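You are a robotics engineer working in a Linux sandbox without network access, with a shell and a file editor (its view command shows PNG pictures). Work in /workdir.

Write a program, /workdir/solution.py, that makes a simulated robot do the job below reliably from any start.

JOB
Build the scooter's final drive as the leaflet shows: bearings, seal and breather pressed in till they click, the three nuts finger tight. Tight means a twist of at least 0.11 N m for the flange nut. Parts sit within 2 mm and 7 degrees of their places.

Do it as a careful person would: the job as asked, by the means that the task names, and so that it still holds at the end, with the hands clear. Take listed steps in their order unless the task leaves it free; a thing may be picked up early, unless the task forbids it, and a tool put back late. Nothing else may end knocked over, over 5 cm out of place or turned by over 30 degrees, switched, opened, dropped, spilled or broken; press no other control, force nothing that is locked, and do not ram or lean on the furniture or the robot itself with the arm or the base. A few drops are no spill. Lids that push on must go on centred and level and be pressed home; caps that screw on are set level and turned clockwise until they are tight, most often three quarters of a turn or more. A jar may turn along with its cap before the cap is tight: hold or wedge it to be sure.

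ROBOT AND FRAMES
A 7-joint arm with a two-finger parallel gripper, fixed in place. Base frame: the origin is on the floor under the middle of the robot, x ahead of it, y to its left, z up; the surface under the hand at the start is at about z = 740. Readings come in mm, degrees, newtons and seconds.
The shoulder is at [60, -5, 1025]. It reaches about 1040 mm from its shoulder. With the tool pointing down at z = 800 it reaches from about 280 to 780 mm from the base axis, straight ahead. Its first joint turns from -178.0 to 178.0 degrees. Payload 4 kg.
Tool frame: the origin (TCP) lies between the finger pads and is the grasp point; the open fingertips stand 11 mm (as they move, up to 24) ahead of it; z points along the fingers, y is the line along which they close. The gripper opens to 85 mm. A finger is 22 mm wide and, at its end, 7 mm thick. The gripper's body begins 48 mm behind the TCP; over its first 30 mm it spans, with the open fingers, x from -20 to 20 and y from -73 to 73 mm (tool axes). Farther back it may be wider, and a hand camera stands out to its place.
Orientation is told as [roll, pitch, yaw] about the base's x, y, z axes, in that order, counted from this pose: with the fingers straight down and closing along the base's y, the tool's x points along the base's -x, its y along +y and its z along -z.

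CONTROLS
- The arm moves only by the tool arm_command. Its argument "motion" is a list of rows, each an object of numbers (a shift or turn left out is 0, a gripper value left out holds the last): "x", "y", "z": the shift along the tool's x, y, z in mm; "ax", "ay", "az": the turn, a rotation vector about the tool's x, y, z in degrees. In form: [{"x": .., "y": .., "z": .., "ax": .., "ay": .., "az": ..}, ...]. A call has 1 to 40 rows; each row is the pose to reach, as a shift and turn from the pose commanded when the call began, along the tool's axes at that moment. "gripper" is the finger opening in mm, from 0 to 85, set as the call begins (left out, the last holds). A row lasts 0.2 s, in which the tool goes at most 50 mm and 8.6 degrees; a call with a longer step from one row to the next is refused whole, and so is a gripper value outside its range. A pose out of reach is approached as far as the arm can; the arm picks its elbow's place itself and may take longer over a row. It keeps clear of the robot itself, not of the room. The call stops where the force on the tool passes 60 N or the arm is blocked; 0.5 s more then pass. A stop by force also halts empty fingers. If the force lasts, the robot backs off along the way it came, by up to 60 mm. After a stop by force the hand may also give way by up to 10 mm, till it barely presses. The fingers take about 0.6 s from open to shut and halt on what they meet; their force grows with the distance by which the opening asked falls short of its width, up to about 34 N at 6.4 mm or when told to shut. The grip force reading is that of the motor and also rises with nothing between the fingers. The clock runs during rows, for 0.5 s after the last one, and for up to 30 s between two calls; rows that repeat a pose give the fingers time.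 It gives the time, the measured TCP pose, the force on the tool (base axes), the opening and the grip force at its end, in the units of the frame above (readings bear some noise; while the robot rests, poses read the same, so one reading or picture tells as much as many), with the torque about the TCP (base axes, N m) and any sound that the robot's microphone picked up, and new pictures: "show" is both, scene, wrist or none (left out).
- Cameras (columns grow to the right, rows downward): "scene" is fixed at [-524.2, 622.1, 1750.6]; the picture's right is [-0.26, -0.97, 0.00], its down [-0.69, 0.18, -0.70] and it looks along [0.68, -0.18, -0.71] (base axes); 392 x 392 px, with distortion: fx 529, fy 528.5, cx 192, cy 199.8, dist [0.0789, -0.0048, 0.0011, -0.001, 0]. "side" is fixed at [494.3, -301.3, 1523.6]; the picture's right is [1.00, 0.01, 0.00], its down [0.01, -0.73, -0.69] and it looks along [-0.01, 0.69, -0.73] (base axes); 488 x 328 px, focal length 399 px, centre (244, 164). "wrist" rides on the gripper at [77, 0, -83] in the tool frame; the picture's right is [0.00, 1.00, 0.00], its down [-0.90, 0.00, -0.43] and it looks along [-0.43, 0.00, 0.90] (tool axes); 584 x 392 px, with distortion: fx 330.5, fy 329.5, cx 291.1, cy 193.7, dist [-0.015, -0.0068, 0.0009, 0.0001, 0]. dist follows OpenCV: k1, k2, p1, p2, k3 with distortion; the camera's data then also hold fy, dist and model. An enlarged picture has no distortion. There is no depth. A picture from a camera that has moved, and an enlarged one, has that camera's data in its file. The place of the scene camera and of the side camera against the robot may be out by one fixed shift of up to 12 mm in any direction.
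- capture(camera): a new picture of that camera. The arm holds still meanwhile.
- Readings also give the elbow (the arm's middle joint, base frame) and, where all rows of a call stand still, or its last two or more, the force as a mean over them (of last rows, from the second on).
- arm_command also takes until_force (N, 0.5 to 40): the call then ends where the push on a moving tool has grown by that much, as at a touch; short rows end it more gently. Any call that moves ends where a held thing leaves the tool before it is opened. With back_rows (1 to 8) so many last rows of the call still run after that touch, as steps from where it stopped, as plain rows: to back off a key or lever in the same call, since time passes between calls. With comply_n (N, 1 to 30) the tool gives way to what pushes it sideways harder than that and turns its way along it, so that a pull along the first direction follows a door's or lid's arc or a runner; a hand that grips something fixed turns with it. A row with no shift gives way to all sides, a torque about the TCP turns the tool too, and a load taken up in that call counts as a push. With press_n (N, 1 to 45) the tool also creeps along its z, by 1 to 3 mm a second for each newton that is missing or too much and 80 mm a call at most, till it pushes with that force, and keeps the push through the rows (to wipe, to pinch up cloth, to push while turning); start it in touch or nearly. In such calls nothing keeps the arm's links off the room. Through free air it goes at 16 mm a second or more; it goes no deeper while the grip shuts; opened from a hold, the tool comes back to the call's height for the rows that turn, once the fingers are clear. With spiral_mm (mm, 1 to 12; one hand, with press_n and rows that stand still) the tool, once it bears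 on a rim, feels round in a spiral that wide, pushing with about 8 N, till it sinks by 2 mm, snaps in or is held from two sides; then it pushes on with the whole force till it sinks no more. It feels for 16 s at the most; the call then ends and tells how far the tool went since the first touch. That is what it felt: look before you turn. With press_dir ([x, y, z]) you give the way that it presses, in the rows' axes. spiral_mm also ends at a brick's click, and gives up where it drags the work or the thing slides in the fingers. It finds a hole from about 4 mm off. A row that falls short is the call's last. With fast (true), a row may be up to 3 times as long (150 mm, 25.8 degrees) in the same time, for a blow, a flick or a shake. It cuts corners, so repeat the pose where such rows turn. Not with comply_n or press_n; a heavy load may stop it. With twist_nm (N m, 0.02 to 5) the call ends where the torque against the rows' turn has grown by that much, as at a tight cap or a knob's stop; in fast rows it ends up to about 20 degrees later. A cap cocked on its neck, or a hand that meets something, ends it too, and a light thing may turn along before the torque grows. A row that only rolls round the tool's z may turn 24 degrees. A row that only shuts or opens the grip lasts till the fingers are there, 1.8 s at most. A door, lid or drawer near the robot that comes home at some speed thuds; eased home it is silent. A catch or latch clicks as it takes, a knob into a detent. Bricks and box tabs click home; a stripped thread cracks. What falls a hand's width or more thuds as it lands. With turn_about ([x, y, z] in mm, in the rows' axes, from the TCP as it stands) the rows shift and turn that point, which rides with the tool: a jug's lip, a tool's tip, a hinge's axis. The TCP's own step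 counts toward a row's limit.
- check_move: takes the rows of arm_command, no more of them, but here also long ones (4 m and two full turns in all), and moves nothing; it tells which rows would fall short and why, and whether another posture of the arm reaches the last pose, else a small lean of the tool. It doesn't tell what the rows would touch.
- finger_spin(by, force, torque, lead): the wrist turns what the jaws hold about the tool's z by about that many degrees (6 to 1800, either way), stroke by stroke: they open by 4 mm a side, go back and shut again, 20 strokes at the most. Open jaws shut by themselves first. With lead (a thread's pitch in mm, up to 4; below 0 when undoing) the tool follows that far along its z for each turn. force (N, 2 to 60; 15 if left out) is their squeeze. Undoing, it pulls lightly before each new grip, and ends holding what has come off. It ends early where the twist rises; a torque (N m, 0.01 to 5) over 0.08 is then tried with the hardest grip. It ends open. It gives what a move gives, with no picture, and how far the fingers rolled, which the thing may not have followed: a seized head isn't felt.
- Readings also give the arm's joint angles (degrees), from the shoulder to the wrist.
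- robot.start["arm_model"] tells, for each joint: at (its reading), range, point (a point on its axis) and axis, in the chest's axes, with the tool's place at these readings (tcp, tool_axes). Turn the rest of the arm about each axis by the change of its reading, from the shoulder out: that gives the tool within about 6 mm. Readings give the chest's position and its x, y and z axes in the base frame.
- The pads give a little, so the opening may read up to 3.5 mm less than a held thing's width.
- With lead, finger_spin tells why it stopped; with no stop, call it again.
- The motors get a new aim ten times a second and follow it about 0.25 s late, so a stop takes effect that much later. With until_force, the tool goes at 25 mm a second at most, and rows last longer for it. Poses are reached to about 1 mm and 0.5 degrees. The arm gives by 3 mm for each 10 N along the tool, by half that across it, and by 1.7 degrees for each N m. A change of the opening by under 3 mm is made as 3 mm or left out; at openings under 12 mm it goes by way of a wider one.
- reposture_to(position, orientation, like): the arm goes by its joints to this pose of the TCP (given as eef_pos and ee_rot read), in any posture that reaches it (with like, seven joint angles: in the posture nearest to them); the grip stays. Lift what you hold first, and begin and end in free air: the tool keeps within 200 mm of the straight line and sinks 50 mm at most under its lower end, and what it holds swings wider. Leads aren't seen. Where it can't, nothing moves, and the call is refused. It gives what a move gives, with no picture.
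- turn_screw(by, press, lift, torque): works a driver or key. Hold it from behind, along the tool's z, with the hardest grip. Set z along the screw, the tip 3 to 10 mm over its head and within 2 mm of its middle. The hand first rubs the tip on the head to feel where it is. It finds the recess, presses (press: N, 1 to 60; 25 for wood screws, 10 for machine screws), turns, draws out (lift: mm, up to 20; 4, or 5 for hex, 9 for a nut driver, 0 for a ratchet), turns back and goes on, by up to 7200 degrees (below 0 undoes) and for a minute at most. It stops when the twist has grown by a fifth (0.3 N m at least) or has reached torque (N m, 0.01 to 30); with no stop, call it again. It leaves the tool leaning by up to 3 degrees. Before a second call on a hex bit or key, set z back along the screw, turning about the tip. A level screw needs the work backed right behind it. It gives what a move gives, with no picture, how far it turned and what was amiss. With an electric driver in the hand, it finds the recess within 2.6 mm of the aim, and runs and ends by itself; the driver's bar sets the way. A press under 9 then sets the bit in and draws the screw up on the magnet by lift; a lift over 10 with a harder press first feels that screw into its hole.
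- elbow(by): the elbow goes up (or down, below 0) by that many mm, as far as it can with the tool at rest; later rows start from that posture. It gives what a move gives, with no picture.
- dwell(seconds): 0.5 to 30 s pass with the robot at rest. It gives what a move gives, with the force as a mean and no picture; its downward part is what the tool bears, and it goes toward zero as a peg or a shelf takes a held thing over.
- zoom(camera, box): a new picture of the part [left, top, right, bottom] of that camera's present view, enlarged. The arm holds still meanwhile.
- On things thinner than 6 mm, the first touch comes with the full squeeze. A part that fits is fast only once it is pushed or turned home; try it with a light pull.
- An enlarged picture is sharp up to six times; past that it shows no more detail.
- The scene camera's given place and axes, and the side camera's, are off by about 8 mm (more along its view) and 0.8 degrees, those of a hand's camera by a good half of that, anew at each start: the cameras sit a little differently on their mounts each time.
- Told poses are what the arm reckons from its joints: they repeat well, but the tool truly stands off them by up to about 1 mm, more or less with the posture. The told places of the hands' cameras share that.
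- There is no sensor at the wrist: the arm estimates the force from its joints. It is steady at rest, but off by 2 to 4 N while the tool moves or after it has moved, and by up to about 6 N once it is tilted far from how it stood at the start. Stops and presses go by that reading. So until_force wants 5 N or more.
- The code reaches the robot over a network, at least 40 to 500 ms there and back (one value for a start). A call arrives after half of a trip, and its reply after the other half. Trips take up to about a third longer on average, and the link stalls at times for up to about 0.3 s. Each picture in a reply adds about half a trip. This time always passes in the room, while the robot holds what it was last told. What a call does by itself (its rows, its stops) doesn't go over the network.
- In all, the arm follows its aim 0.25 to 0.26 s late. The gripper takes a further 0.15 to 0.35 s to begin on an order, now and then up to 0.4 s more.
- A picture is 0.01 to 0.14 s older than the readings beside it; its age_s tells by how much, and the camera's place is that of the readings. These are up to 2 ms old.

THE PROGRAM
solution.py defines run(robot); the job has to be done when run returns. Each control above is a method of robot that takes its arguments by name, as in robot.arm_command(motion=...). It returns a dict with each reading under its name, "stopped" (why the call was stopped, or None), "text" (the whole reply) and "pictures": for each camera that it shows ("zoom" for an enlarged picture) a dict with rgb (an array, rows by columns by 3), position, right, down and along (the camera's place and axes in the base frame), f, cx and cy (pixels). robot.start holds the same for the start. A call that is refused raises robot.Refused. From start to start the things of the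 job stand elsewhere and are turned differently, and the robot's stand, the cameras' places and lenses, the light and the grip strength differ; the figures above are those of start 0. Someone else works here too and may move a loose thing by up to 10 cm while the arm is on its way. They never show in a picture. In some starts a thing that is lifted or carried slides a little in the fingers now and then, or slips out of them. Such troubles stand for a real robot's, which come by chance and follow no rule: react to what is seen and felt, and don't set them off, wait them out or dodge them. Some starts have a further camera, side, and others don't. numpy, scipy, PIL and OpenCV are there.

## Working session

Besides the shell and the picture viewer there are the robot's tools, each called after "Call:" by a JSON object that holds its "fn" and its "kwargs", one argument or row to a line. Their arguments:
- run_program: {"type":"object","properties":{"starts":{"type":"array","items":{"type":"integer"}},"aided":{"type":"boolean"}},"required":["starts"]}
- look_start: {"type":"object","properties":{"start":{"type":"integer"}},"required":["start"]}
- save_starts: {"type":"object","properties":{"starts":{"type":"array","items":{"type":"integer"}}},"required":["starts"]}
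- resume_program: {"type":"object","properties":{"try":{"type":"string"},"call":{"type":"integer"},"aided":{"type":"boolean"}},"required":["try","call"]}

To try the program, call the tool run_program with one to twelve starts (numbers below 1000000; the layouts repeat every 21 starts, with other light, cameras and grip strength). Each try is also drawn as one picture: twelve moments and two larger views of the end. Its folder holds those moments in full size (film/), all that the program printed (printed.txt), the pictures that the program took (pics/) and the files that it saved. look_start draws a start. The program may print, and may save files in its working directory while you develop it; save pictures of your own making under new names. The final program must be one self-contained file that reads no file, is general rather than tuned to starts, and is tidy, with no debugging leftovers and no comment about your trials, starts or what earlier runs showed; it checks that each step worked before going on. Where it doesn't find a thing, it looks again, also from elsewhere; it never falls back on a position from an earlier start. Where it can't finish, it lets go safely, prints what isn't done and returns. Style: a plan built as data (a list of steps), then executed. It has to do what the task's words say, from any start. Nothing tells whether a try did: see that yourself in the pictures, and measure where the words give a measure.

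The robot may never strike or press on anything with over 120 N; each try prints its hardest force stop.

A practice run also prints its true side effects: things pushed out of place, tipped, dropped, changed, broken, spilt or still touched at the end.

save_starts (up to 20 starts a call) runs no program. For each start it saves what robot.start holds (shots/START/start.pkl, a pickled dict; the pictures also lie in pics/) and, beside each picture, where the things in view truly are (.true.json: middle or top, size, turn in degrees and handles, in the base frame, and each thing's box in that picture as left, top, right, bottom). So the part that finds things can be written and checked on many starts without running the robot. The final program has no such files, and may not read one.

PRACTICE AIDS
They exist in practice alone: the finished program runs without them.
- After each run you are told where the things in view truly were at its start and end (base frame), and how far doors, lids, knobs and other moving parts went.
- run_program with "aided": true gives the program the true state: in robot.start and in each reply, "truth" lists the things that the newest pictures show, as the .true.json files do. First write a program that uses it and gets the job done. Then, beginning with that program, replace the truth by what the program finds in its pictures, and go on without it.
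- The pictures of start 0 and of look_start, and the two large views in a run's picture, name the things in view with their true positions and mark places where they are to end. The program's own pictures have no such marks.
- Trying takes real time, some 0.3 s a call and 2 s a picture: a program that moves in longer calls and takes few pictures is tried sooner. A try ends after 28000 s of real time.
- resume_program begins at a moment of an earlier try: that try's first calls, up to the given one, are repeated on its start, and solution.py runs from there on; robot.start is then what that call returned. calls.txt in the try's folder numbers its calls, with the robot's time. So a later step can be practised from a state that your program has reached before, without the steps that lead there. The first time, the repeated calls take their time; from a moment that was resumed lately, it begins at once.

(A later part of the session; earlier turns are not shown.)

```bash
cd /workdir; cat dev/job.py
```

```text
# ---------------------------------------------------------------- the job

TABLE_Z = 740.8
TABLE, MAT, RIM, RACK = 0.0, 4.2, 9.5, 11.1
CLEAR, NEAR = 110.0, 520.0
PITCH = 1.25
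TRIES = 12
LEAN_TO_TAKE, LEAN_TO_SET = 46.0, 60.0
PLATE = np.stack(np.meshgrid(range(-100, 101, 5), range(-65, 66, 5), 11.2), -1).reshape(-1, 3)


@dataclass(frozen=True)
class Grip:
    """How a kind of part is held: the width and spot gripped, and the fingertips' height over its foot."""
    width: float
    tips: float
    spots: tuple = tuple((0, 0, yaw) for yaw in range(0, 360, 15))
    aside: float = 0.0
    floors: tuple = (MAT, TABLE)
    squeeze: float = 85.0


GRIPS = {
    "cover": Grip(22, 45),
    "gasket": Grip(16, -5, spots=((10, -43.55, -4.6), (10, -43.55, 175.4)), floors=(RACK, MAT, TABLE), squeeze=0.9),
    "large gear": Grip(23, 11.5),
    "small gear": Grip(23, 11),
    "bearing": Grip(35, 2.2),
    "input shaft": Grip(14.7, 36.8),
    "nut": Grip(14, 3.5, spots=tuple((0, 0, yaw) for yaw in range(0, 360, 60))),
    "breather": Grip(15, 4),
    "collar": Grip(22, 1.2),
    "output shaft": Grip(14.7, 48),
    "countershaft": Grip(14.7, 29),
    "washer": Grip(28, -5.3, floors=(RACK, MAT, TABLE), squeeze=4),
    "seal": Grip(28, 1.2, squeeze=3.5),
    "dowel": Grip(8, 12, aside=3),
}


@dataclass(frozen=True)
class Step:
    """One part to fit. Its foot ends at place (case frame). The heights are counted from there: it starts
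    to engage at entry, is let go at release, and stays at rest until the finish brings it home.
    It is lowered with up to push newtons. A gear's teeth go between those of its mate."""
    name: str
    kind: str
    place: tuple
    entry: float
    release: float = 0.0
    rest: float = 0.0
    finish: str = "settle"
    push: float = 10.0
    mate: str = None

    @property
    def engaged(self):
        """The height under which the part is well on its way in."""
        return max(min(self.entry - 5, 22), max(self.release, self.rest) + 2.5)


PLAN = [
    Step("wide-end bearing", "bearing", (42, 0, 17), 7, release=5, rest=2, finish="press"),
    Step("middle bearing", "bearing", (-2, 0, 17), 7, release=5, rest=2, finish="press"),
    Step("narrow-end bearing", "bearing", (-42, 0, 17), 10, release=10, rest=2, finish="press"),
    Step("countershaft", "countershaft", (-2, 0, 17.3), 10.7),
    Step("output shaft", "output shaft", (42, 0, 17.5), 10.5),
    Step("large gear", "large gear", (42, 0, 30.7), 67.5, mate="countershaft"),
    Step("collar", "collar", (42, 0, 51), 47),
    Step("input shaft", "input shaft", (-42, 0, 17.7), 11.5),
    Step("small gear", "small gear", (-2, 0, 42.2), 26, mate="input shaft"),
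    Step("washer", "washer", (-2, 0, 57.7), 10, release=2),
    Step("first dowel", "dowel", (*DOWEL_HOLES[0], 17.5), 10.5),
    Step("second dowel", "dowel", (*DOWEL_HOLES[1], 17.5), 10.5),
    Step("gasket", "gasket", (0, 0, 28), 58, release=30.5, finish="leave"),
    Step("cover", "cover", (0, 0, 29.5), 68.5, push=18),
    Step("first nut", "nut", (*STUDS[0], 72), 14, rest=7, finish="screw"),
    Step("second nut", "nut", (*STUDS[1], 72), 14, rest=7, finish="screw"),
    Step("third nut", "nut", (*STUDS[2], 72), 14, rest=7, finish="screw"),
    Step("seal", "seal", (42, 0, 71.5), 26.5, release=4, rest=2, finish="press"),
    Step("breather", "breather", (*NIPPLE, 72), 8, rest=4, finish="press", push=18),
]


class Part:
    def __init__(self, kind, pose):
        self.kind, self.shape, self.pose = kind, SHAPES[kind], pose

    @property
    def point(self):
        return self.pose[:3, 3]

    @property
    def middle(self):
        return apply(self.pose, self.shape.height / 2 * UP)

    @property
    def size(self):
        return max(self.shape.radius, self.shape.height / 2)

    @property
    def solids(self):
        return self.shape.solids_at(self.pose)

    def seen_in(self, view):
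        return (view.match(self.shape, self.pose)[0] > 0.62 * self.shape.usual
                and view.has_colour(self.shape, self.pose))


def solids_of(parts):
    return np.vstack([np.zeros((0, 6))] + [part.solids for part in parts])


def grasp_pose(grip, spot, lean, aside=0.0):
    """The hand's pose in the part's frame: the pads' lowest corners are grip.tips above its foot."""
    along = np.clip(grip.aside + aside - min(7.5, lean / 3), -7.5, 7.5)
    height = grip.tips + (11 + along) * np.sin(np.radians(lean))
    return hand_pose((*spot[:2], height), spot[2], lean) @ pose_of((-along, 0, -tip_reach(grip.width)))


def cross_grasps(shape, pose):
    """Poses of the hand that take a tumbled part across a diameter, each with the width taken and a penalty."""
    for (*_, radius, foot, top), yaw, pitch in itertools.product(shape.solids, range(0, 360, 15), range(0, 360, 5)):
        level = (foot + top) / 2 + max(0, (top - foot) / 2 - 1.5) * np.cos(np.radians(pitch))
        hand, pad = pose @ hand_pose(level * UP, yaw, pitch), np.array([[radius + 1, 0, level]])
        if lean_of(hand) <= LEAN_TO_TAKE and reachable(hand) and not within(pad, shape.solids)[0]:
            for aside, depth in itertools.product((0, -7, 7), (9, 5, 2.5)):
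                yield (hand @ pose_of((aside, 0, depth - tip_reach(2 * radius))), 2 * radius,
                       abs(aside) / 14 + (9 - depth) / 8)


def usual_grasps(grip, pose, home):
    """The same for the cover or the gasket: held as usual, and so that it can be set down at home."""
    for spot, lean in itertools.product(grip.spots, range(0, 46, 9)):
        grasp = grasp_pose(grip, spot, lean)
        if lean_of(pose @ grasp) <= LEAN_TO_TAKE and reachable(pose @ grasp) and reachable(home @ grasp):
            yield pose @ grasp, grip.width, lean / 20


def unrest(shape, tilt):
    """A penalty for setting a part down so tilted: it flops upright, lies on its side or goes on its head."""
    return np.interp(tilt, [0, 0.9 * shape.tipping_angle, shape.tipping_angle, 90, 96], [0, 2, 4, 3.5, 6])


def spots_round(point):
    """Spots on the bench to search for a part that fell at the point, the nearest first."""
    steps = list(itertools.product(range(-3, 4), repeat=2)) @ (180 * heading(bearing_of(point) + np.array([0, 60])))
    return [point + step for step in sorted(steps, key=norm) if norm(step) < 500 and 330 < range_of(point + step) < 950]


def bearing_of_mats(picture):
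    """The bearing of the blue mats in a fixed camera's picture, or None."""
    hsv = cv2.cvtColor(np.ascontiguousarray(picture["rgb"], np.uint8), cv2.COLOR_RGB2HSV)
    rows, columns = np.nonzero(cv2.inRange(hsv, (98, 85, 60), (120, 255, 255)))
    rays = (np.outer(columns - picture["cx"], picture["right"]) + np.outer(rows - picture["cy"], picture["down"])
            + picture["f"] * np.array(picture["along"]))
    eye = np.array(picture["position"])
    spots = (eye + rays * (TABLE_Z - eye[2]) / rays[:, 2:] - SHOULDER)[:, :2]
    spots = spots[abs(norm(spots, axis=1) - 575) < 225]
    if len(spots) < 500:
        return None
    return float(np.percentile(np.degrees(np.arctan2(spots[:, 1], spots[:, 0])), [5, 95]).mean())


class Job:
    """Loose parts are known in the base frame, built ones in the case's, the held one in the hand's."""

    def __init__(self, robot):
        self.robot, self.arm = robot, Arm(robot)
        self.case = self.leaflet = None
        self.loose, self.built, self.colours, self.bumps = [], {}, {}, []
        self.held = self.placed = self.taken_from = self.lost_near = None
        self.under, self.offset, self.rims = 24.0, np.zeros(3), np.zeros((0, 3))

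    # ---- what is known of the scene

    @property
    def floor(self):
        return TABLE_Z if self.case is None else self.case[2, 3]

    def assembly(self):
        return [Part("case", self.case)] + [Part(p.kind, self.case @ p.pose) for p in self.built.values()]

    def missing(self, kind):
        """How many parts of the kind the plan needs beyond the known ones."""
        needed = sum(step.kind == kind and step.name not in self.built for step in PLAN)
        return needed - sum(part.kind == kind for part in self.loose)

    def obstacles(self, near, reach=130):
        parts = self.assembly() + self.loose + ([] if self.leaflet is None else [Part("leaflet", self.leaflet)])
        points = np.vstack([apply(part.pose, part.shape.skin) for part in parts]
                           + [apply(self.case, PLATE), self.rims] + self.bumps)
        return points[norm(points[:, :2] - near[:2], axis=1) < reach]

    def note_bump(self):
        """Keep in mind that something is in the way where the fingertips are."""
        self.bumps += [apply(self.arm.measured, (x, side * (self.arm.opening / 2 + 4), tip_reach(self.arm.opening)))
                       for x in (-8, 0, 8) for side in (-1, 1)]

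    def note_trays(self, part, view):
        """Keep in mind that what shows blue beside a part on the bare bench is a tray with a raised rim."""
        ticks = np.arange(-part.size - 20, part.size + 20, 1.5)
        cells = np.stack(np.meshgrid(ticks, ticks, RIM), -1).reshape(-1, 3)
        cells = part.point + cells[norm(cells[:, :2], axis=1) > part.shape.radius]
        cells = cells[view.shows(cells)]
        self.rims = cells[tinted(view.read(view.smooth, cells), "blue")]

    def note_colour(self, part, view):
        """Keep the colours in which the part shows, to know it by if it should fall."""
        if part.kind in TUMBLED:
            colours = view.read(view.smooth, apply(part.pose, TUMBLED[part.kind].body))
            if len(colours) > 50:
                self.colours[part.kind] = colours

    def look(self, points, margin):
        view = self.arm.look_at(points, margin)
        view.solids = solids_of(self.assembly()[1:])
        return view

    def on_case(self, part):
        return bool((abs(apply(inv(self.case), part.point)[:2]) < (100, 65)).all())

    # ---- getting about

    def aloft(self, pose, under=24.0):
        """The pose at the height where a thing that hangs so far under the TCP clears all parts."""
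        return shifted(pose, (self.floor + CLEAR + under - pose[2, 3]) * UP)

    def travel(self, goal, under=24.0, **options):
        """Up, across at the nearer of the two ranges, and down. The fingers move only once they are up."""
        here, there = polar(self.arm.pose), polar(goal)
        height = self.floor + CLEAR + under
        way = []
        if abs(here[0] - there[0]) > 0.5 or norm(np.delete(here - there, 2)) > 8:
            if here[2] < height - 2:
                here[2] = height
                way.append(from_polar(*here))
                if options:
                    self.arm.move(way.pop())
            if max(stretch(from_polar(*between)) for between in np.linspace(here, there, 9)) > ARM_SPAN + 10:
                way += [from_polar(end[0], NEAR, max(end[2], height), *end[3:]) for end in (here, there)]
            elif abs(here[1] - there[1]) > 40 and abs(here[0] - there[0]) > 5:
                near, far = (there, here) if there[1] < here[1] else (here, there)
                way.append(from_polar(far[0], near[1], max(near[2], height), *near[3:]))
            if there[2] < height - 2:
                there[2] = height
                way.append(from_polar(*there))
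        self.arm.move(*way, goal, **options)

    def lean_over(self, goal, **options):
        """Travel to a pose in which the hand leans, turning the wrist first while it is upright."""
        bearing, _, _, twist, *_ = polar(goal)
        self.travel(self.aloft(from_polar(bearing, NEAR, 0, twist), self.under), self.under, **options)
        self.travel(goal, self.under)

    def unwind(self):
        """Draw the hand in and up as far as it goes, and bring the joints back to their usual posture."""
        bearing, _, _, twist, *_ = polar(self.arm.pose)
        with suppress(Shortfall):
            self.travel(from_polar(bearing, NEAR, self.floor + 260, twist), self.under)
        with suppress(Trouble):
            self.arm.go_home(bearing)

    def station(self, bearing, distance=587.0):
        """A high pose from which the camera looks straight down."""
        return from_polar(bearing, distance, self.floor + 371, 0, 25.5)

    def view_from(self, point, twist, height, margin):
        """A picture of the point from the side on which that twist of the wrist puts the camera."""
        aside = 0.45 * (height + 84 - point[2] + self.floor) - 77
        spot = point + aside * heading(bearing_of(point) + twist)
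        for distance in np.arange(range_of(spot), 0, -10):
            pose = from_polar(bearing_of(spot), distance, self.floor + height, twist)
            if reachable(pose):
                self.travel(pose)
                return self.look(point, margin)

    def hover_over(self, part):
        distance = range_of(part.point)
        for lean in range(0, 50, 5):
            pose = from_polar(bearing_of(part.point) - np.degrees(45 / distance), distance - 45 - lean,
                              self.floor + CLEAR + 24, 0, lean)
            if reachable(pose):
                break
        self.travel(pose)

    # ---- finding things

    def find_case(self):
        arm, shape = self.arm, SHAPES["case"]
        guesses = (bearing_of_mats(picture) for name, picture in self.robot.start["pictures"].items()
                   if name != "wrist")
        first = next((guess for guess in guesses if guess is not None), bearing_of(arm.pose[:3, 3]))
        arm.go_home(first)
        for turn in (0, 25, -25, 50, -50, 75, -75):
            arm.move(self.station(first + turn))
            found = detect([arm.picture((87, 60, 497, 335))], shape, [TABLE_Z], 1, ())
            if found and abs(range_of(found[0][:3, 3]) - 560) < 200:
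                self.case = found[0]
                return
        raise Trouble("the gear case is nowhere to be seen")

    def calibrate(self):
        arm, centre = self.arm, self.case[:3, 3] + 33 * UP
        bearing, distance = bearing_of(centre), range_of(centre)
        stations = [from_polar(bearing, distance - 33, self.floor + 190, 0, 25.5)]
        for twist, turn, nearer in ((-120, 0, -20), (-40, 3.5, 0), (40, -3.5, 0), (120, 0, 20)):
            stations.append(from_polar(bearing + turn, distance - nearer, self.floor + 160, twist))
        views = []
        for station in stations:
            arm.move(station)
            views.append(arm.look_at(centre, 85))
        arm.correction, self.case = calibrate(views, self.case)
        return min(view.match(SHAPES["case"], self.case)[0] for view in views) > 0.55

    def find_leaflet(self):
        bearing, shape = bearing_of(self.case[:3, 3]), SHAPES["leaflet"]
        self.travel(self.station(bearing))
        view = self.arm.picture((0, 0, *FRAME))
        pose = scan(view, shape, pose_of(self.case[:3, 3] + 150 * heading(bearing), bearing), 110, 28)
        pose = fit([view], shape, pose, (9, 9, 0, 0, 0, 5), reaches=(6, 3, 2))
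        self.leaflet = pose if view.match(shape, pose)[0] > 0.6 else None

    def take_stock(self, views):
< truncated lines 327-624 >
...(self, step, doubt=False):
        """Look at the held part and its place together."""
        part = Part(step.kind, self.arm.pose @ self.held.pose)
        view = self.look([part.middle, apply(self.case, step.place)], max(45, part.size))
        solids, view.solids = view.solids, view.solids[:0]
        self.check_hold(view, doubt)
        view.solids = np.vstack([solids, part.shape.solids_at(view.hand @ self.held.pose)])
        if not self.check_case(view):
            self.find_case_again()
            raise Trouble("the gear case is no longer where it was")
        if step.kind == "nut":
            self.sight_stud(step, view)

    def place_of(self, step, yaw=0.0, height=0.0):
        """The pose of a part that stands so high over its place."""
        return self.case @ pose_of(step.place + self.offset + height * UP, yaw)

    def hand_at(self, step, yaw, height):
        return self.place_of(step, yaw, height) @ inv(self.held.pose)

    def height_of(self, step, pose):
        return (inv(self.place_of(step)) @ pose)[2, 3]

    def lower(self, step, yaw, start):
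        """Go down to the release height or to a touch; tell how high over its place the part then is."""
        self.arm.move(self.hand_at(step, yaw, start), self.hand_at(step, yaw, step.release or -3),
                      until_force=step.push)
        return self.height_of(step, self.arm.measured @ self.held.pose)

    def thread(self, step):
        """Lower the gasket onto the studs in stages, as long as no eye catches; tell the height reached."""
        arm, shape = self.arm, self.held.shape
        arm.move(self.hand_at(step, 0, step.entry + 2))
        self.aim(step)
        for height in (step.entry - 4, step.entry - 14):
            arm.move(self.hand_at(step, 0, height), stride=6)
            view = arm.look_at(self.place_of(step, 0, height)[:3, 3], shape.radius)
            pose = fit([view], shape, view.hand @ self.held.pose, (1, 1, 2, 5, 5, 2), reaches=(4, 3, 2, 1, 0.6))
            self.held.pose = inv(view.hand) @ pose
            if np.ptp(STUDS @ pose[2, :2]) > 2.2:
                arm.lift(step.entry + 3 - height, stride=6)
                self.put_back()
                raise Trouble("the gasket catches on a stud")
        return self.lower(step, 0, height - 3)

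    def mesh(self, step, yaw, height):
        """Turn a gear that has come to rest on its mate's teeth till it goes between them."""
        for turn in np.array([1, -2, 3]) * self.held.shape.period / 4:
            if height > 2.5:
                yaw += turn
                height = self.lower(step, yaw, height + 1.5)
        return yaw, height

    def place(self, step):
        """Bring the held part to its place and let it go there."""
        arm, yaw = self.arm, self.plan_placing(step, self.held, self.under)[1]
        headroom = 15 if step.kind == "nut" else 0
        self.travel(self.aloft(self.hand_at(step, yaw, 0), self.under + headroom), self.under)
        self.aim(step)
        for attempt in range(4):
            arm.move(self.hand_at(step, yaw, step.entry + 5), stride=20)
            self.aim(step, doubt=attempt > 0)
            height = self.thread(step) if step.kind == "gasket" else self.lower(step, yaw, step.entry + 2)
            if step.mate and height < step.engaged:
                yaw, height = self.mesh(step, yaw, height)
            if height < step.engaged:
                arm.move(self.hand_at(step, yaw, height + 0.3))
                self.placed = self.let_go()
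                return
            arm.lift(5, stride=10)
        self.put_back()
        raise Trouble(f"the {step.kind} doesn't go in")

    # ---- checking and finishing

    def measure(self, step, views, highest):
        """The pose, at or straight over its place, in which the pictures show the placed part best."""
        shape = self.placed.shape
        home = self.place_of(step, yaw_of(inv(self.case) @ self.placed.pose))
        shifts = np.outer(np.arange(-1.6, highest, 0.4), UP)
        turns = np.arange(12) * shape.period / 12 if 0 < shape.period < 360 else [0]
        scores = np.array([sum(view.match(shape, home @ pose_of(yaw=turn), shifts, 0.4) for view in views)
                           for turn in turns])
        turn, shift = np.unravel_index(scores.argmax(), scores.shape)
        return fit(views, shape, shifted(home @ pose_of(yaw=turns[turn]), shifts[shift]), (0.7, 0.7, 5, 1, 1, 5))

    def gauge(self, step):
        """Look at the placed part, if in doubt from two sides; tell how far it stands above its final height."""
        part, shape, views = self.placed, self.placed.shape, []
        top, margin = part.point + shape.height * UP, max(40, shape.radius + 12)
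        for highest, least in ((step.rest + 4, 0.72), (step.entry + 5, 0.5)):
            twist = polar(self.arm.pose)[3]
            if views or norm(self.arm.pose[:3, 3] - top) > 170:
                view = self.view_from(top, twist - np.copysign(80, twist), CLEAR + 34, margin)
            else:
                view = self.look(top, margin)
            solids, view.solids = view.solids, np.vstack([view.solids, part.solids])
            self.check_case(view)
            view.solids = solids_of(self.assembly()) if step.kind == "dowel" else solids
            views = [earlier for earlier in views if earlier.share(shape, part.pose) > 0.25] + [view]
            pose = self.measure(step, views, highest)
            height = self.height_of(step, pose)
            seen = np.mean([view.match(shape, pose, blur=0.4)[0] for view in views]) > least * shape.usual
            if step.kind == "gasket":
                seen = seen and view.has_colour(shape, pose)
            if seen and height < highest - 2.3:
                part.pose = self.place_of(step, yaw_of(inv(self.case) @ pose), height)
                return height
        self.placed, self.lost_near = None, part.point
        raise Trouble(f"the {step.kind} isn't in its place")

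    def push_down(self, height, force=None):
        """Touch the placed part with the fingertips, either side of its bore, and push with the force."""
        arm, part = self.arm, self.placed
        opening = 18.0 if part.shape.solids[:, 2].min() > 7 else 0.0
        spot, yaw = part.point + (part.shape.height + 24) * UP, hand_angles(arm.pose)[0]
        points = self.obstacles(spot)
        top = max((hand_pose(spot, yaw + turn) for turn in sorted(range(-90, 91, 15), key=abs)),
                  key=lambda pose: min(clearance(pose, opening, points), 1.5) - 0.1 * strain(pose))
        self.travel(shifted(top, 10 * UP), gripper=opening)
        arm.move(shifted(top, -(max(height, 0) + 5) * UP), until_force=9)
        if force:
            arm.press(force)
        arm.move(shifted(top, 13 * UP), gripper=GRIPS[part.kind].width + 8.0)

    def take_up_again(self, step):
        self.loose.append(self.placed)
        self.placed = None
        raise Trouble(f"the {step.kind} doesn't go down")

    def leave(self, step, height):
        """Nothing is to be done to a part that lies in its place."""
        if height > 3:
            self.take_up_again(step)

    def settle(self, step, height):
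        """Nudge down a part that has hung up."""
        if height > 1.7:
            self.push_down(height)
            self.leave(step, self.gauge(step))

    def press(self, step, height):
        """Push the part down till it clicks."""
        for force in (30, 40, 45):
            if not self.arm.clicked or height > 1.2:
                self.push_down(height, force)
                height = self.gauge(step)
        if height > (1.2 if self.arm.clicked else 0.5):
            self.take_up_again(step)

    def take_hold_of_nut(self):
        """Put the open fingers round two flats, with the wrist wound back."""
        arm, grip = self.arm, GRIPS["nut"]
        holds = [self.placed.pose @ grasp_pose(grip, spot, 0) for spot in grip.spots]
        hold = max(holds, key=lambda pose: wrap(polar(pose)[3] + 180 - MOST_TWIST))
        arm.move(shifted(hold, 22 * UP), gripper=23.0)
        arm.move(shifted(hold, 14 * UP), hold, until_force=7)
        if arm.measured[2, 3] > hold[2, 3] + 4:
            raise Trouble("the fingers met something on their way down to the nut")

    def run_down(self, angle):
        """Turn the nut by so many degrees, in long strokes with a light grip."""
        arm = self.arm
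        while angle > 60:
            if polar(arm.pose)[3] < 0:
                arm.roll(-300, gripper=23.0)
            turn = min(angle, polar(arm.pose)[3] + MOST_TWIST)
            arm.roll(turn, PITCH * turn / 360, gripper=11.0)
            angle -= turn
        arm.fingers(23)

    def tighten(self):
        """Turn the nut till the twist stops a fresh grip at once; tell whether it came to that."""
        for _ in range(10):
            stopped = self.arm.call("finger_spin", by=200, force=15, torque=0.2, lead=PITCH) or ""
            if "twist" in stopped and abs(self.arm.reply["fingers rolled"]) < 10:
                return True
        return False

    def screw(self, step, height):
        """Run the nut down its stud and tighten it by feel."""
        for _ in range(3):
            if height > 1.9:
                self.take_hold_of_nut()
                self.run_down((min(height, step.rest) - 0.8) / PITCH * 360)
                self.arm.lift(22)
                height = self.gauge(step)
        self.take_hold_of_nut()
        tight = self.tighten()
        self.arm.lift(22)
        self.arm.roll(self.arm.reply["joint angles"][6] / 3)
        self.arm.call("elbow", by=300)
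        if self.gauge(step) > 1.2 or not tight:
            raise Trouble("the nut doesn't come tight on the cover")

    # ---- fallen parts

    def take_fallen(self, kind, pose, grasps):
        """Grip a tumbled part in the best of the ways given; tell its pose in the hand and the width held."""
        arm, shape = self.arm, TUMBLED[kind]
        self.under = 24 + shape.size
        hand, width = self.plan_cross_grasp(shape, pose, grasps)
        start, *way = self.approach(shape, hand)
        self.lean_over(start, gripper=width + 9.0)
        arm.move(*way, until_force=7)
        if norm(arm.measured[:3, 3] - hand[:3, 3]) > 2.5:
            self.note_bump()
            arm.lift(min(1.5, shape.height / 4))
        self.grip(kind, width)
        return inv(arm.pose) @ pose, width

    def bring_back(self, kind, pose):
        """Carry a round part to the spot that it came from, turning it toward upright on the way."""
        arm, shape = self.arm, TUMBLED[kind]
        in_hand, width = self.take_fallen(kind, pose, cross_grasps(shape, pose))
        try:
            arm.lift(14, stride=5)
            goal = self.plan_setting_down(shape, in_hand, width)
            self.lean_over(shifted(goal, 25 * UP))
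            arm.move(shifted(goal, 16 * UP), shifted(goal, -2.5 * UP), until_force=6)
            arm.fingers(width + 9)
            arm.lift(30, stride=10)
        finally:
            arm.holding, self.lost_near = None, apply(arm.pose @ in_hand, shape.middle)

    def lay_back(self, kind, pose):
        """Lay the cover or the gasket down as it lay before."""
        in_hand = self.take_fallen(kind, pose, usual_grasps(GRIPS[kind], pose, self.taken_from))[0]
        self.held, self.lost_near = Part(kind, in_hand), None
        self.arm.lift(14, stride=5)
        self.put_back()

    def seek(self, step):
        """Look for a fallen part, close by and then farther round. Tell False if it has to be sought again."""
        point, pose = self.lost_near * (1, 1, 0) + (self.floor + 15) * UP, None
        if step.kind in self.colours:
            poses = (self.find_fallen(step.kind, spot) for spot in spots_round(point))
            pose = next((pose for pose in poses if pose is not None), None)
        self.lost_near = None
        if pose is None:
            self.take_stock(self.views_over(point))
            return True
        is_plate = isinstance(TUMBLED[step.kind], Plate)
        part = Part(step.kind, pose_of(pose[:3, 3], yaw_of(pose) if is_plate else 0))
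        offset = (inv(self.place_of(step)) @ pose)[:3, 3]
        if tilt_of(pose) < 8 and norm(offset[:2]) < 2 and offset[2] < step.engaged:
            self.placed = part
        elif is_plate:
            self.lost_near = part.point
            self.lay_back(step.kind, pose)
        elif tilt_of(pose) < 5 and part.point[2] < self.floor + MAT + 3 and not self.on_case(part):
            self.loose.append(part)
        else:
            self.lost_near = part.point
            self.bring_back(step.kind, pose)
        return self.lost_near is None

    # ---- the steps

    def get_clear(self):
        """Rise after a mishap, and note where a part has fallen."""
        if self.held and not self.arm.holding:
            self.held, self.lost_near, self.under = None, self.arm.pose[:3, 3], self.under + 25
        if not self.held and self.arm.reply["gripper_force"] > 2:
            self.arm.fingers(min(self.arm.opening + 8, 85))
        with suppress(Shortfall):
            self.travel(self.aloft(self.arm.pose, self.under), self.under)

    def do(self, step):
        """Fit one part and see that it sits. After a mishap the step is taken up from where it stands."""
        self.offset, self.arm.clicked, mishap = np.zeros(3), False, None
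        for _ in range(TRIES):
            try:
                if mishap:
                    self.get_clear()
                if self.lost_near is not None or isinstance(mishap, Shortfall):
                    self.unwind()
                if self.lost_near is not None and not self.seek(step):
                    continue
                if not (self.held or self.placed):
                    self.pick(step)
                if self.held:
                    self.place(step)
                getattr(self, step.finish)(step, self.gauge(step))
            except Lost:
                raise
            except Trouble as trouble:
                mishap = trouble
            else:
                yaw = yaw_of(inv(self.case) @ self.placed.pose)
                self.built[step.name], self.placed = Part(step.kind, pose_of(step.place, yaw)), None
                return
        raise mishap

    def withdraw(self):
        """Set down what is still held and raise the hand clear."""
        try:
            if self.arm.holding:
                self.put_back()
            if self.case is not None:
                self.get_clear()
                self.travel(self.station(bearing_of(self.case[:3, 3])))
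        except Trouble as trouble:
            print(f"The hand could not withdraw: {trouble}.")


def run(robot):
    job = Job(robot)
    try:
        job.get_ready()
        for step in PLAN:
            job.do(step)
    except Trouble as trouble:
        left = ", ".join(step.name for step in PLAN if step.name not in job.built)
        print(f"Stopped because {trouble}. Not done: {left}.")
    job.withdraw()
```

```bash
cd /workdir; sed -n 325,626p dev/job.py
```

```text
    def take_stock(self, views):
        """Look in the pictures for each part that the plan still needs and that isn't known."""
        for kind, grip in GRIPS.items():
            missing = self.missing(kind)
            if missing > 0:
                taken = solids_of(self.assembly() + self.loose)
                for view in views:
                    view.solids = taken[taken[:, 5] > self.floor + 20]
                floors = [self.floor + level for level in grip.floors]
                for pose in detect(views, SHAPES[kind], floors, missing, taken):
                    self.loose.append(Part(kind, pose))
                    self.note_colour(self.loose[-1], max(views, key=lambda view: view.match(SHAPES[kind], pose)[0]))

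    def survey(self, distance=587.0):
        views = []
        for turn in (22, 44, 0, -22, -44):
            self.travel(self.station(bearing_of(self.case[:3, 3]) + turn, distance), gripper=85.0)
            views += [self.arm.picture((116, top, 468, top + 236)) for top in (0, 156)]
        self.take_stock(views)

    def get_ready(self):
        """Find the case, calibrate the hand camera on it, and take stock of the bench."""
        for _ in range(3):
            self.case, self.arm.correction = None, np.eye(4)
            self.find_case()
            if self.calibrate():
                self.find_leaflet()
                self.survey()
                return
        raise Trouble("the views of the gear case don't agree")

    def views_over(self, point):
        views = []
        for side in (-1, 1):
            distance = min(range_of(point) - 25, 740)
            self.travel(from_polar(bearing_of(point) + side * np.degrees(35 / distance), distance,
                                   self.floor + 230, 0, 25.5), gripper=85.0)
            views.append(self.arm.look_at(point, 140))
        return views

    def find_fallen(self, kind, point):
        """The pose of a part that lies any way up near the point, borne out by close pictures; or None."""
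        shape, known = TUMBLED[kind], self.assembly() + self.loose
        scene = self.floor, solids_of(known)
        views = self.views_over(point) + [self.view_from(point, twist, 190, 100) for twist in (0, 120, -120)]
        table = likeness_table(self.colours[kind], views)
        for view in views:
            view.attune(table, known)
        for hint in find_tumbled(views, shape, boxes_round(point, shape, *scene), *scene)[:3]:
            if evidence(views, shape, hint) > 0.2:
                middle = apply(hint, shape.middle)
                height = max(CLEAR + 34, middle[2] - self.floor + shape.size + 24)
                close = [self.view_from(middle, twist, height, shape.size + 15) for twist in (-120, 0, 120)]
                for view in close:
                    view.attune(table, known)
                close += views[:2]
                poses = find_tumbled(close, shape, [(middle, np.full(3, shape.size / 2))], *scene)
                pose = max(poses + [sharpen(close, shape, hint)], key=lambda pose: evidence(close, shape, pose))
                if evidence(close, shape, pose) > 0.5 * shape.usual:
                    return pose if isinstance(shape, Plate) else levelled(shape, pose)
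        return None

    def check_case(self, view):
        """Bring the case's pose up to date; tell whether the picture shows it there."""
        target = self.built.get("cover", Part("case", np.eye(4)))
        pose = self.case @ target.pose
        pose = fit([view], target.shape, scan(view, target.shape, pose, 2), (2, 2, 0, 0, 0, 1))
        if view.match(target.shape, pose)[0] < 0.28:
            return False
        self.case = pose @ inv(target.pose)
        return True

    def find_case_again(self):
        target, bearing = self.built.get("cover", Part("case", np.eye(4))), bearing_of(self.case[:3, 3])
        for turn in (0, 8, -8):
            self.travel(self.station(bearing + turn), self.under)
            view = self.arm.look_at(self.case[:3, 3], 200)
            for pose in detect([view], target.shape, [self.floor + target.point[2]], 1, ()):
                self.case = pose @ inv(target.pose)
                return

    def locate(self, part, view, reach, floors=()):
        """Bring a loose part's pose up to date from a close picture; a part that has gone is sought."""
        view.solids = solids_of(other for other in self.assembly() + self.loose if other is not part)
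        shape, turn = part.shape, 3 if part.shape.period == 360 or reach < 5 else 180
        starts = [shifted(part.pose, (self.floor + level - part.point[2]) * UP) for level in floors]
        part.pose = best_of([view], shape, [fit([view], shape, scan(view, shape, start, reach, turn),
                                                (3, 3, 0, 0, 0, 10)) for start in starts or [part.pose]])
        if not part.seen_in(view):
            self.loose.remove(part)
            self.take_stock(self.views_over(part.point))
            self.loose = [other for other in self.loose if other.kind != part.kind or norm(other.point - part.point) > 8]
            if self.missing(part.kind):
                self.lost_near = part.point
            raise Trouble(f"the {part.kind} is no longer where it was")

    def settle_floor(self, part, views):
        """Tell from two pictures what the part stands on."""
        sight = views[-1].eye - apply(part.pose, part.shape.height * UP)
        choices = [fit(views, part.shape, shifted(part.pose, sight / sight[2] * (self.floor + level - part.point[2])),
                       (2, 2, 0, 0, 0, 3)) for level in GRIPS[part.kind].floors]
        part.pose = fit(views[-1:], part.shape, best_of(views, part.shape, choices, 0.15), (1, 1, 0, 0, 0, 3))

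    # ---- planning

    def goal_yaws(self, step, part_yaw):
        """The turns of the part, in the case's frame, that suit this step."""
        period = SHAPES[step.kind].period
        if period == 360:
            return [0.0]
        if step.mate is None:
            return np.arange(0, 360, 15.0) + part_yaw
        mate = self.built[step.mate]
        toward = 0 if mate.point[0] > step.place[0] else 180
        phase = 0.5 - (yaw_of(mate.pose) - toward - 180) / mate.shape.period
        return toward + (phase + np.arange(round(360 / period))) * period

    def best_turn(self, held, frame, yaws, release, under):
        """Of the turns for setting a held part down in the frame, the best for the hand, after its merit."""
        width, points = GRIPS[held.kind].width, self.obstacles(frame[:3, 3])
        options = []
        for yaw in yaws:
            hand = frame @ pose_of(yaw=yaw) @ inv(held.pose)
            room = min(clearance(shifted(hand, (release + rise) * UP), width + spare, points)
                       for rise, spare in ((4, 0), (4, 6), (20, 6)))
            options.append((min(room, 5) - strain(self.aloft(hand, under)), yaw))
        return max(options)

    def plan_placing(self, step, held, under):
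        yaws = self.goal_yaws(step, yaw_of(held.pose))
        return self.best_turn(held, self.case @ pose_of(step.place), yaws, step.release, under)

    def plan_grasp(self, step, part):
        """The hand's pose in the part's frame, and how far the part then hangs under the TCP."""
        grip, points = GRIPS[part.kind], self.obstacles(part.point)
        options = []
        for spot, aside in itertools.product(grip.spots, (0, 6, -6)):
            for lean in range(0, 46, 3):
                grasp = grasp_pose(grip, spot, lean, aside)
                hand, under = part.pose @ grasp, max(24, grasp[2, 3])
                if reachable(hand) and reachable(self.aloft(hand, under)):
                    room = min(clearance(shifted(hand, rise * UP), grip.width + 9, points) for rise in (3, 30, 80))
                    options.append((min(room, 4) - lean / 12 - abs(aside) / 4 - strain(hand), grasp, under))
                    if room > 3.5:
                        break
        if not options:
            raise Trouble(f"the {part.kind} is out of reach")
        options.sort(key=lambda option: -option[0])
        if part.shape.period == 360:
            options = options[:30]
            options.sort(key=lambda option: -option[0]
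                         - self.plan_placing(step, Part(part.kind, inv(option[1])), option[2])[0])
        return options[0][1:]

    def strain_at(self, hand):
        """The greater strain of a pose of the hand and of the pose aloft from which it is reached."""
        return max(strain(hand), strain(self.aloft(hand, self.under)))

    def approach(self, shape, hand):
        """The last poses on the way to a tumbled part: straight down, then along the fingers."""
        before = hand @ pose_of((0, 0, -min(shape.size, 40) - 6))
        return [shifted(before, 60 * UP), shifted(before, 25 * UP), before, (before + hand) / 2, hand]

    def plan_cross_grasp(self, shape, pose, grasps):
        """The hand's pose and the width for taking a tumbled part so that it can be turned toward upright."""
        skin = apply(pose, shape.skin)
        points, ground = np.vstack([self.obstacles(pose[:3, 3], 220), skin]), min(skin[:, 2].min(), self.floor + MAT)
        options = []
        for hand, width, penalty in grasps:
            left = tilt_of(FINGERS_DOWN @ inv(hand) @ pose) - LEAN_TO_TAKE
            options.append((-penalty - unrest(shape, left) - lean_of(hand) / 80 - self.strain_at(hand), hand, width))
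        best = (-np.inf, None, None)
        for merit, hand, width in sorted(options, key=lambda option: -option[0]):
            if merit > best[0]:
                room = min(lowest(hand, width + 9) - ground,
                           *(clearance(step, width + 9, points) for step in self.approach(shape, hand)))
                merit -= np.interp(room, [-20, 0, 1, 3.5], [30, 10, 2.5, 0])
                best = max(best, (merit, hand, width), key=lambda option: option[0])
        if best[1] is None:
            raise Trouble("the fallen part is out of reach")
        return best[1:]

    def plan_setting_down(self, shape, in_hand, width):
        """The hand's pose that has a tumbled part on its old spot, as nearly upright as may be."""
        spot, hanging = self.taken_from[:3, 3], FINGERS_DOWN @ in_hand
        points, hinge, options = self.obstacles(spot, 220), unit(np.cross(hanging[:3, 2], UP)), []
        for lean, yaw in itertools.product(np.linspace(0, min(LEAN_TO_SET, tilt_of(hanging)), 7), range(0, 360, 15)):
            hand = pose_of(yaw=yaw) @ nudged(FINGERS_DOWN, [0, 0, 0, *(lean * hinge)])
            pose = hand @ in_hand
            foot = apply(pose, shape.skin)[:, 2].min()
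            drop = max(0, foot + 2 - lowest(hand, width + 9))
            hand = shifted(hand, spot - (*pose[:2, 3], foot - drop))
            room = min(clearance(shifted(hand, rise * UP), width + 9, points) for rise in (0, 25, 60))
            lengthwise = abs(pose[:3, 2] @ heading(bearing_of(spot)))
            options.append((np.interp(room, [0, 1, 4], [-10, -3, 0]) - unrest(shape, tilt_of(pose)) - drop / 12
                            - lengthwise - lean / 80 - self.strain_at(hand), hand))
        return max(options, key=lambda option: option[0])[1]

    # ---- handling parts

    def choose(self, step):
        """The part to take next: one that lies on the case, else the farthest."""
        for distance in (None, 587, 470, 690):
            if distance:
                self.survey(distance)
            parts = [part for part in self.loose if part.kind == step.kind]
            if parts:
                return max(parts, key=lambda part: (self.on_case(part), range_of(part.point)))
        raise Lost(f"no {step.kind} is to be seen")

    def grip(self, kind, width):
        """Close the fingers on a part. They stop a little differently each time, so a slack grip is made anew."""
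        for spare in (0, 0.15, 0.3):
            self.arm.fingers(max(0, width - GRIPS[kind].squeeze - spare))
            if self.arm.grips(width) and self.arm.reply["gripper_force"] > 1.6:
                self.arm.holding = width
                return
            slack = abs(self.arm.opening - width) < 1
            self.arm.fingers(width + 9)
            if not slack:
                break
        raise Trouble(f"the fingers missed the {kind}")

    def pick(self, step):
        arm, grip, part = self.arm, GRIPS[step.kind], self.choose(step)
        on_bench = not self.on_case(part)
        self.hover_over(part)
        first = arm.look_at(part.middle, part.size + 20)
        self.locate(part, first, 12, grip.floors if on_bench else ())
        self.note_colour(part, first)
        if part.point[2] < self.floor + MAT / 2:
            self.note_trays(part, first)
        grasp, self.under = self.plan_grasp(step, part)
        rise = min(part.shape.height - grip.tips + 14, 40)
        self.travel(shifted(part.pose @ grasp, rise * UP), gripper=grip.width + 9.0)
        second = arm.look_at(part.middle, part.size + 8)
        self.locate(part, second, 4)
        if on_bench:
            self.settle_floor(part, [first, second])
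        goal = part.pose @ grasp
        arm.move(shifted(goal, (rise - 6) * UP), goal, until_force=7)
        early = arm.measured[2, 3] - goal[2, 3]
        if early > max(2, 1 - grip.tips):
            self.note_bump()
            if grip.tips + early > part.shape.height - 2.5 or early > 6:
                raise Trouble(f"the fingers met something on their way down to the {part.kind}")
            arm.lift(0.7)
        third = arm.look_at(part.middle, part.size + 6)
        self.locate(part, third, 2)
        in_hand = inv(third.hand) @ part.pose
        in_hand[1, 3] -= (in_hand @ grasp)[1, 3]
        self.grip(part.kind, grip.width)
        self.loose.remove(part)
        self.held = Part(part.kind, in_hand)
        if on_bench:
            self.taken_from = part.pose
        arm.lift(14, stride=5)

    def let_go(self):
        """Open the fingers and raise them clear of the part; tell where it was left."""
        grip, part = GRIPS[self.held.kind], Part(self.held.kind, self.arm.pose @ self.held.pose)
        self.held = None
        self.arm.fingers(grip.width + 6)
        self.arm.lift(min(part.shape.height - grip.tips + 14, 40), stride=10)
        return part

    def put_back(self):
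        """Set the held part down where it was taken from."""
        yaw = 0.0
        if abs(polar(self.taken_from @ inv(self.held.pose))[3]) > MOST_TWIST:
            yaw = self.best_turn(self.held, self.taken_from, range(0, 360, 15), 0, self.under)[1]
        hand = self.taken_from @ pose_of(yaw=yaw) @ inv(self.held.pose)
        self.travel(shifted(hand, 22 * UP), self.under)
        self.arm.move(shifted(hand, 16 * UP), hand, until_force=6)
        self.loose.append(self.let_go())

    def check_hold(self, view, doubt):
        """See how the held part sits: it may have slid a little along the fingers, or far, and turned."""
        shape, pose, axes = self.held.shape, view.hand @ self.held.pose, view.hand[:3, :3]
        options = []
        for farthest, turns, handicap in ((6, [0], 0), (22, range(-12, 13, 2), 0.15)):
            slides = np.array([(0, y, z) for y in np.linspace(-1.2, 1.2, 7) for z in np.arange(-6, farthest, 0.4)])
            scores = np.array([view.match(shape, pose @ pose_of(yaw=turn), slides @ axes.T, 0.25, 300)
                               for turn in turns]) * (1 - 0.01 * abs(slides[:, 2]))
            turn, slide = np.unravel_index(scores.argmax(), scores.shape)
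            found = fit([view], shape, shifted(pose @ pose_of(yaw=turns[turn]), axes @ slides[slide]),
                        (3 if doubt else 0.2, 1, 3, 0.1, 0.3, 3), axes)
            options.append((view.match(shape, found)[0] - handicap, found))
        self.held.pose = inv(view.hand) @ max(options, key=lambda option: option[0])[1]

    def sight_stud(self, step, view):
        """The cover has some play on the studs, so a nut is aimed at the stud itself."""
        shape, expected = SHAPES["stud"], self.case @ pose_of(step.place)
        if view.share(shape, expected) > 0.8:
            pose = fit([view], shape, scan(view, shape, expected, 1.5), (1, 1, 0, 0, 0, 0))
            if view.match(shape, pose)[0] > 0.45:
                self.offset = (inv(expected) @ pose)[:3, 3]

    def aim(self, step, doubt=False):
        """Look at the held part and its place together."""
        part = Part(step.kind, self.arm.pose @ self.held.pose)
```

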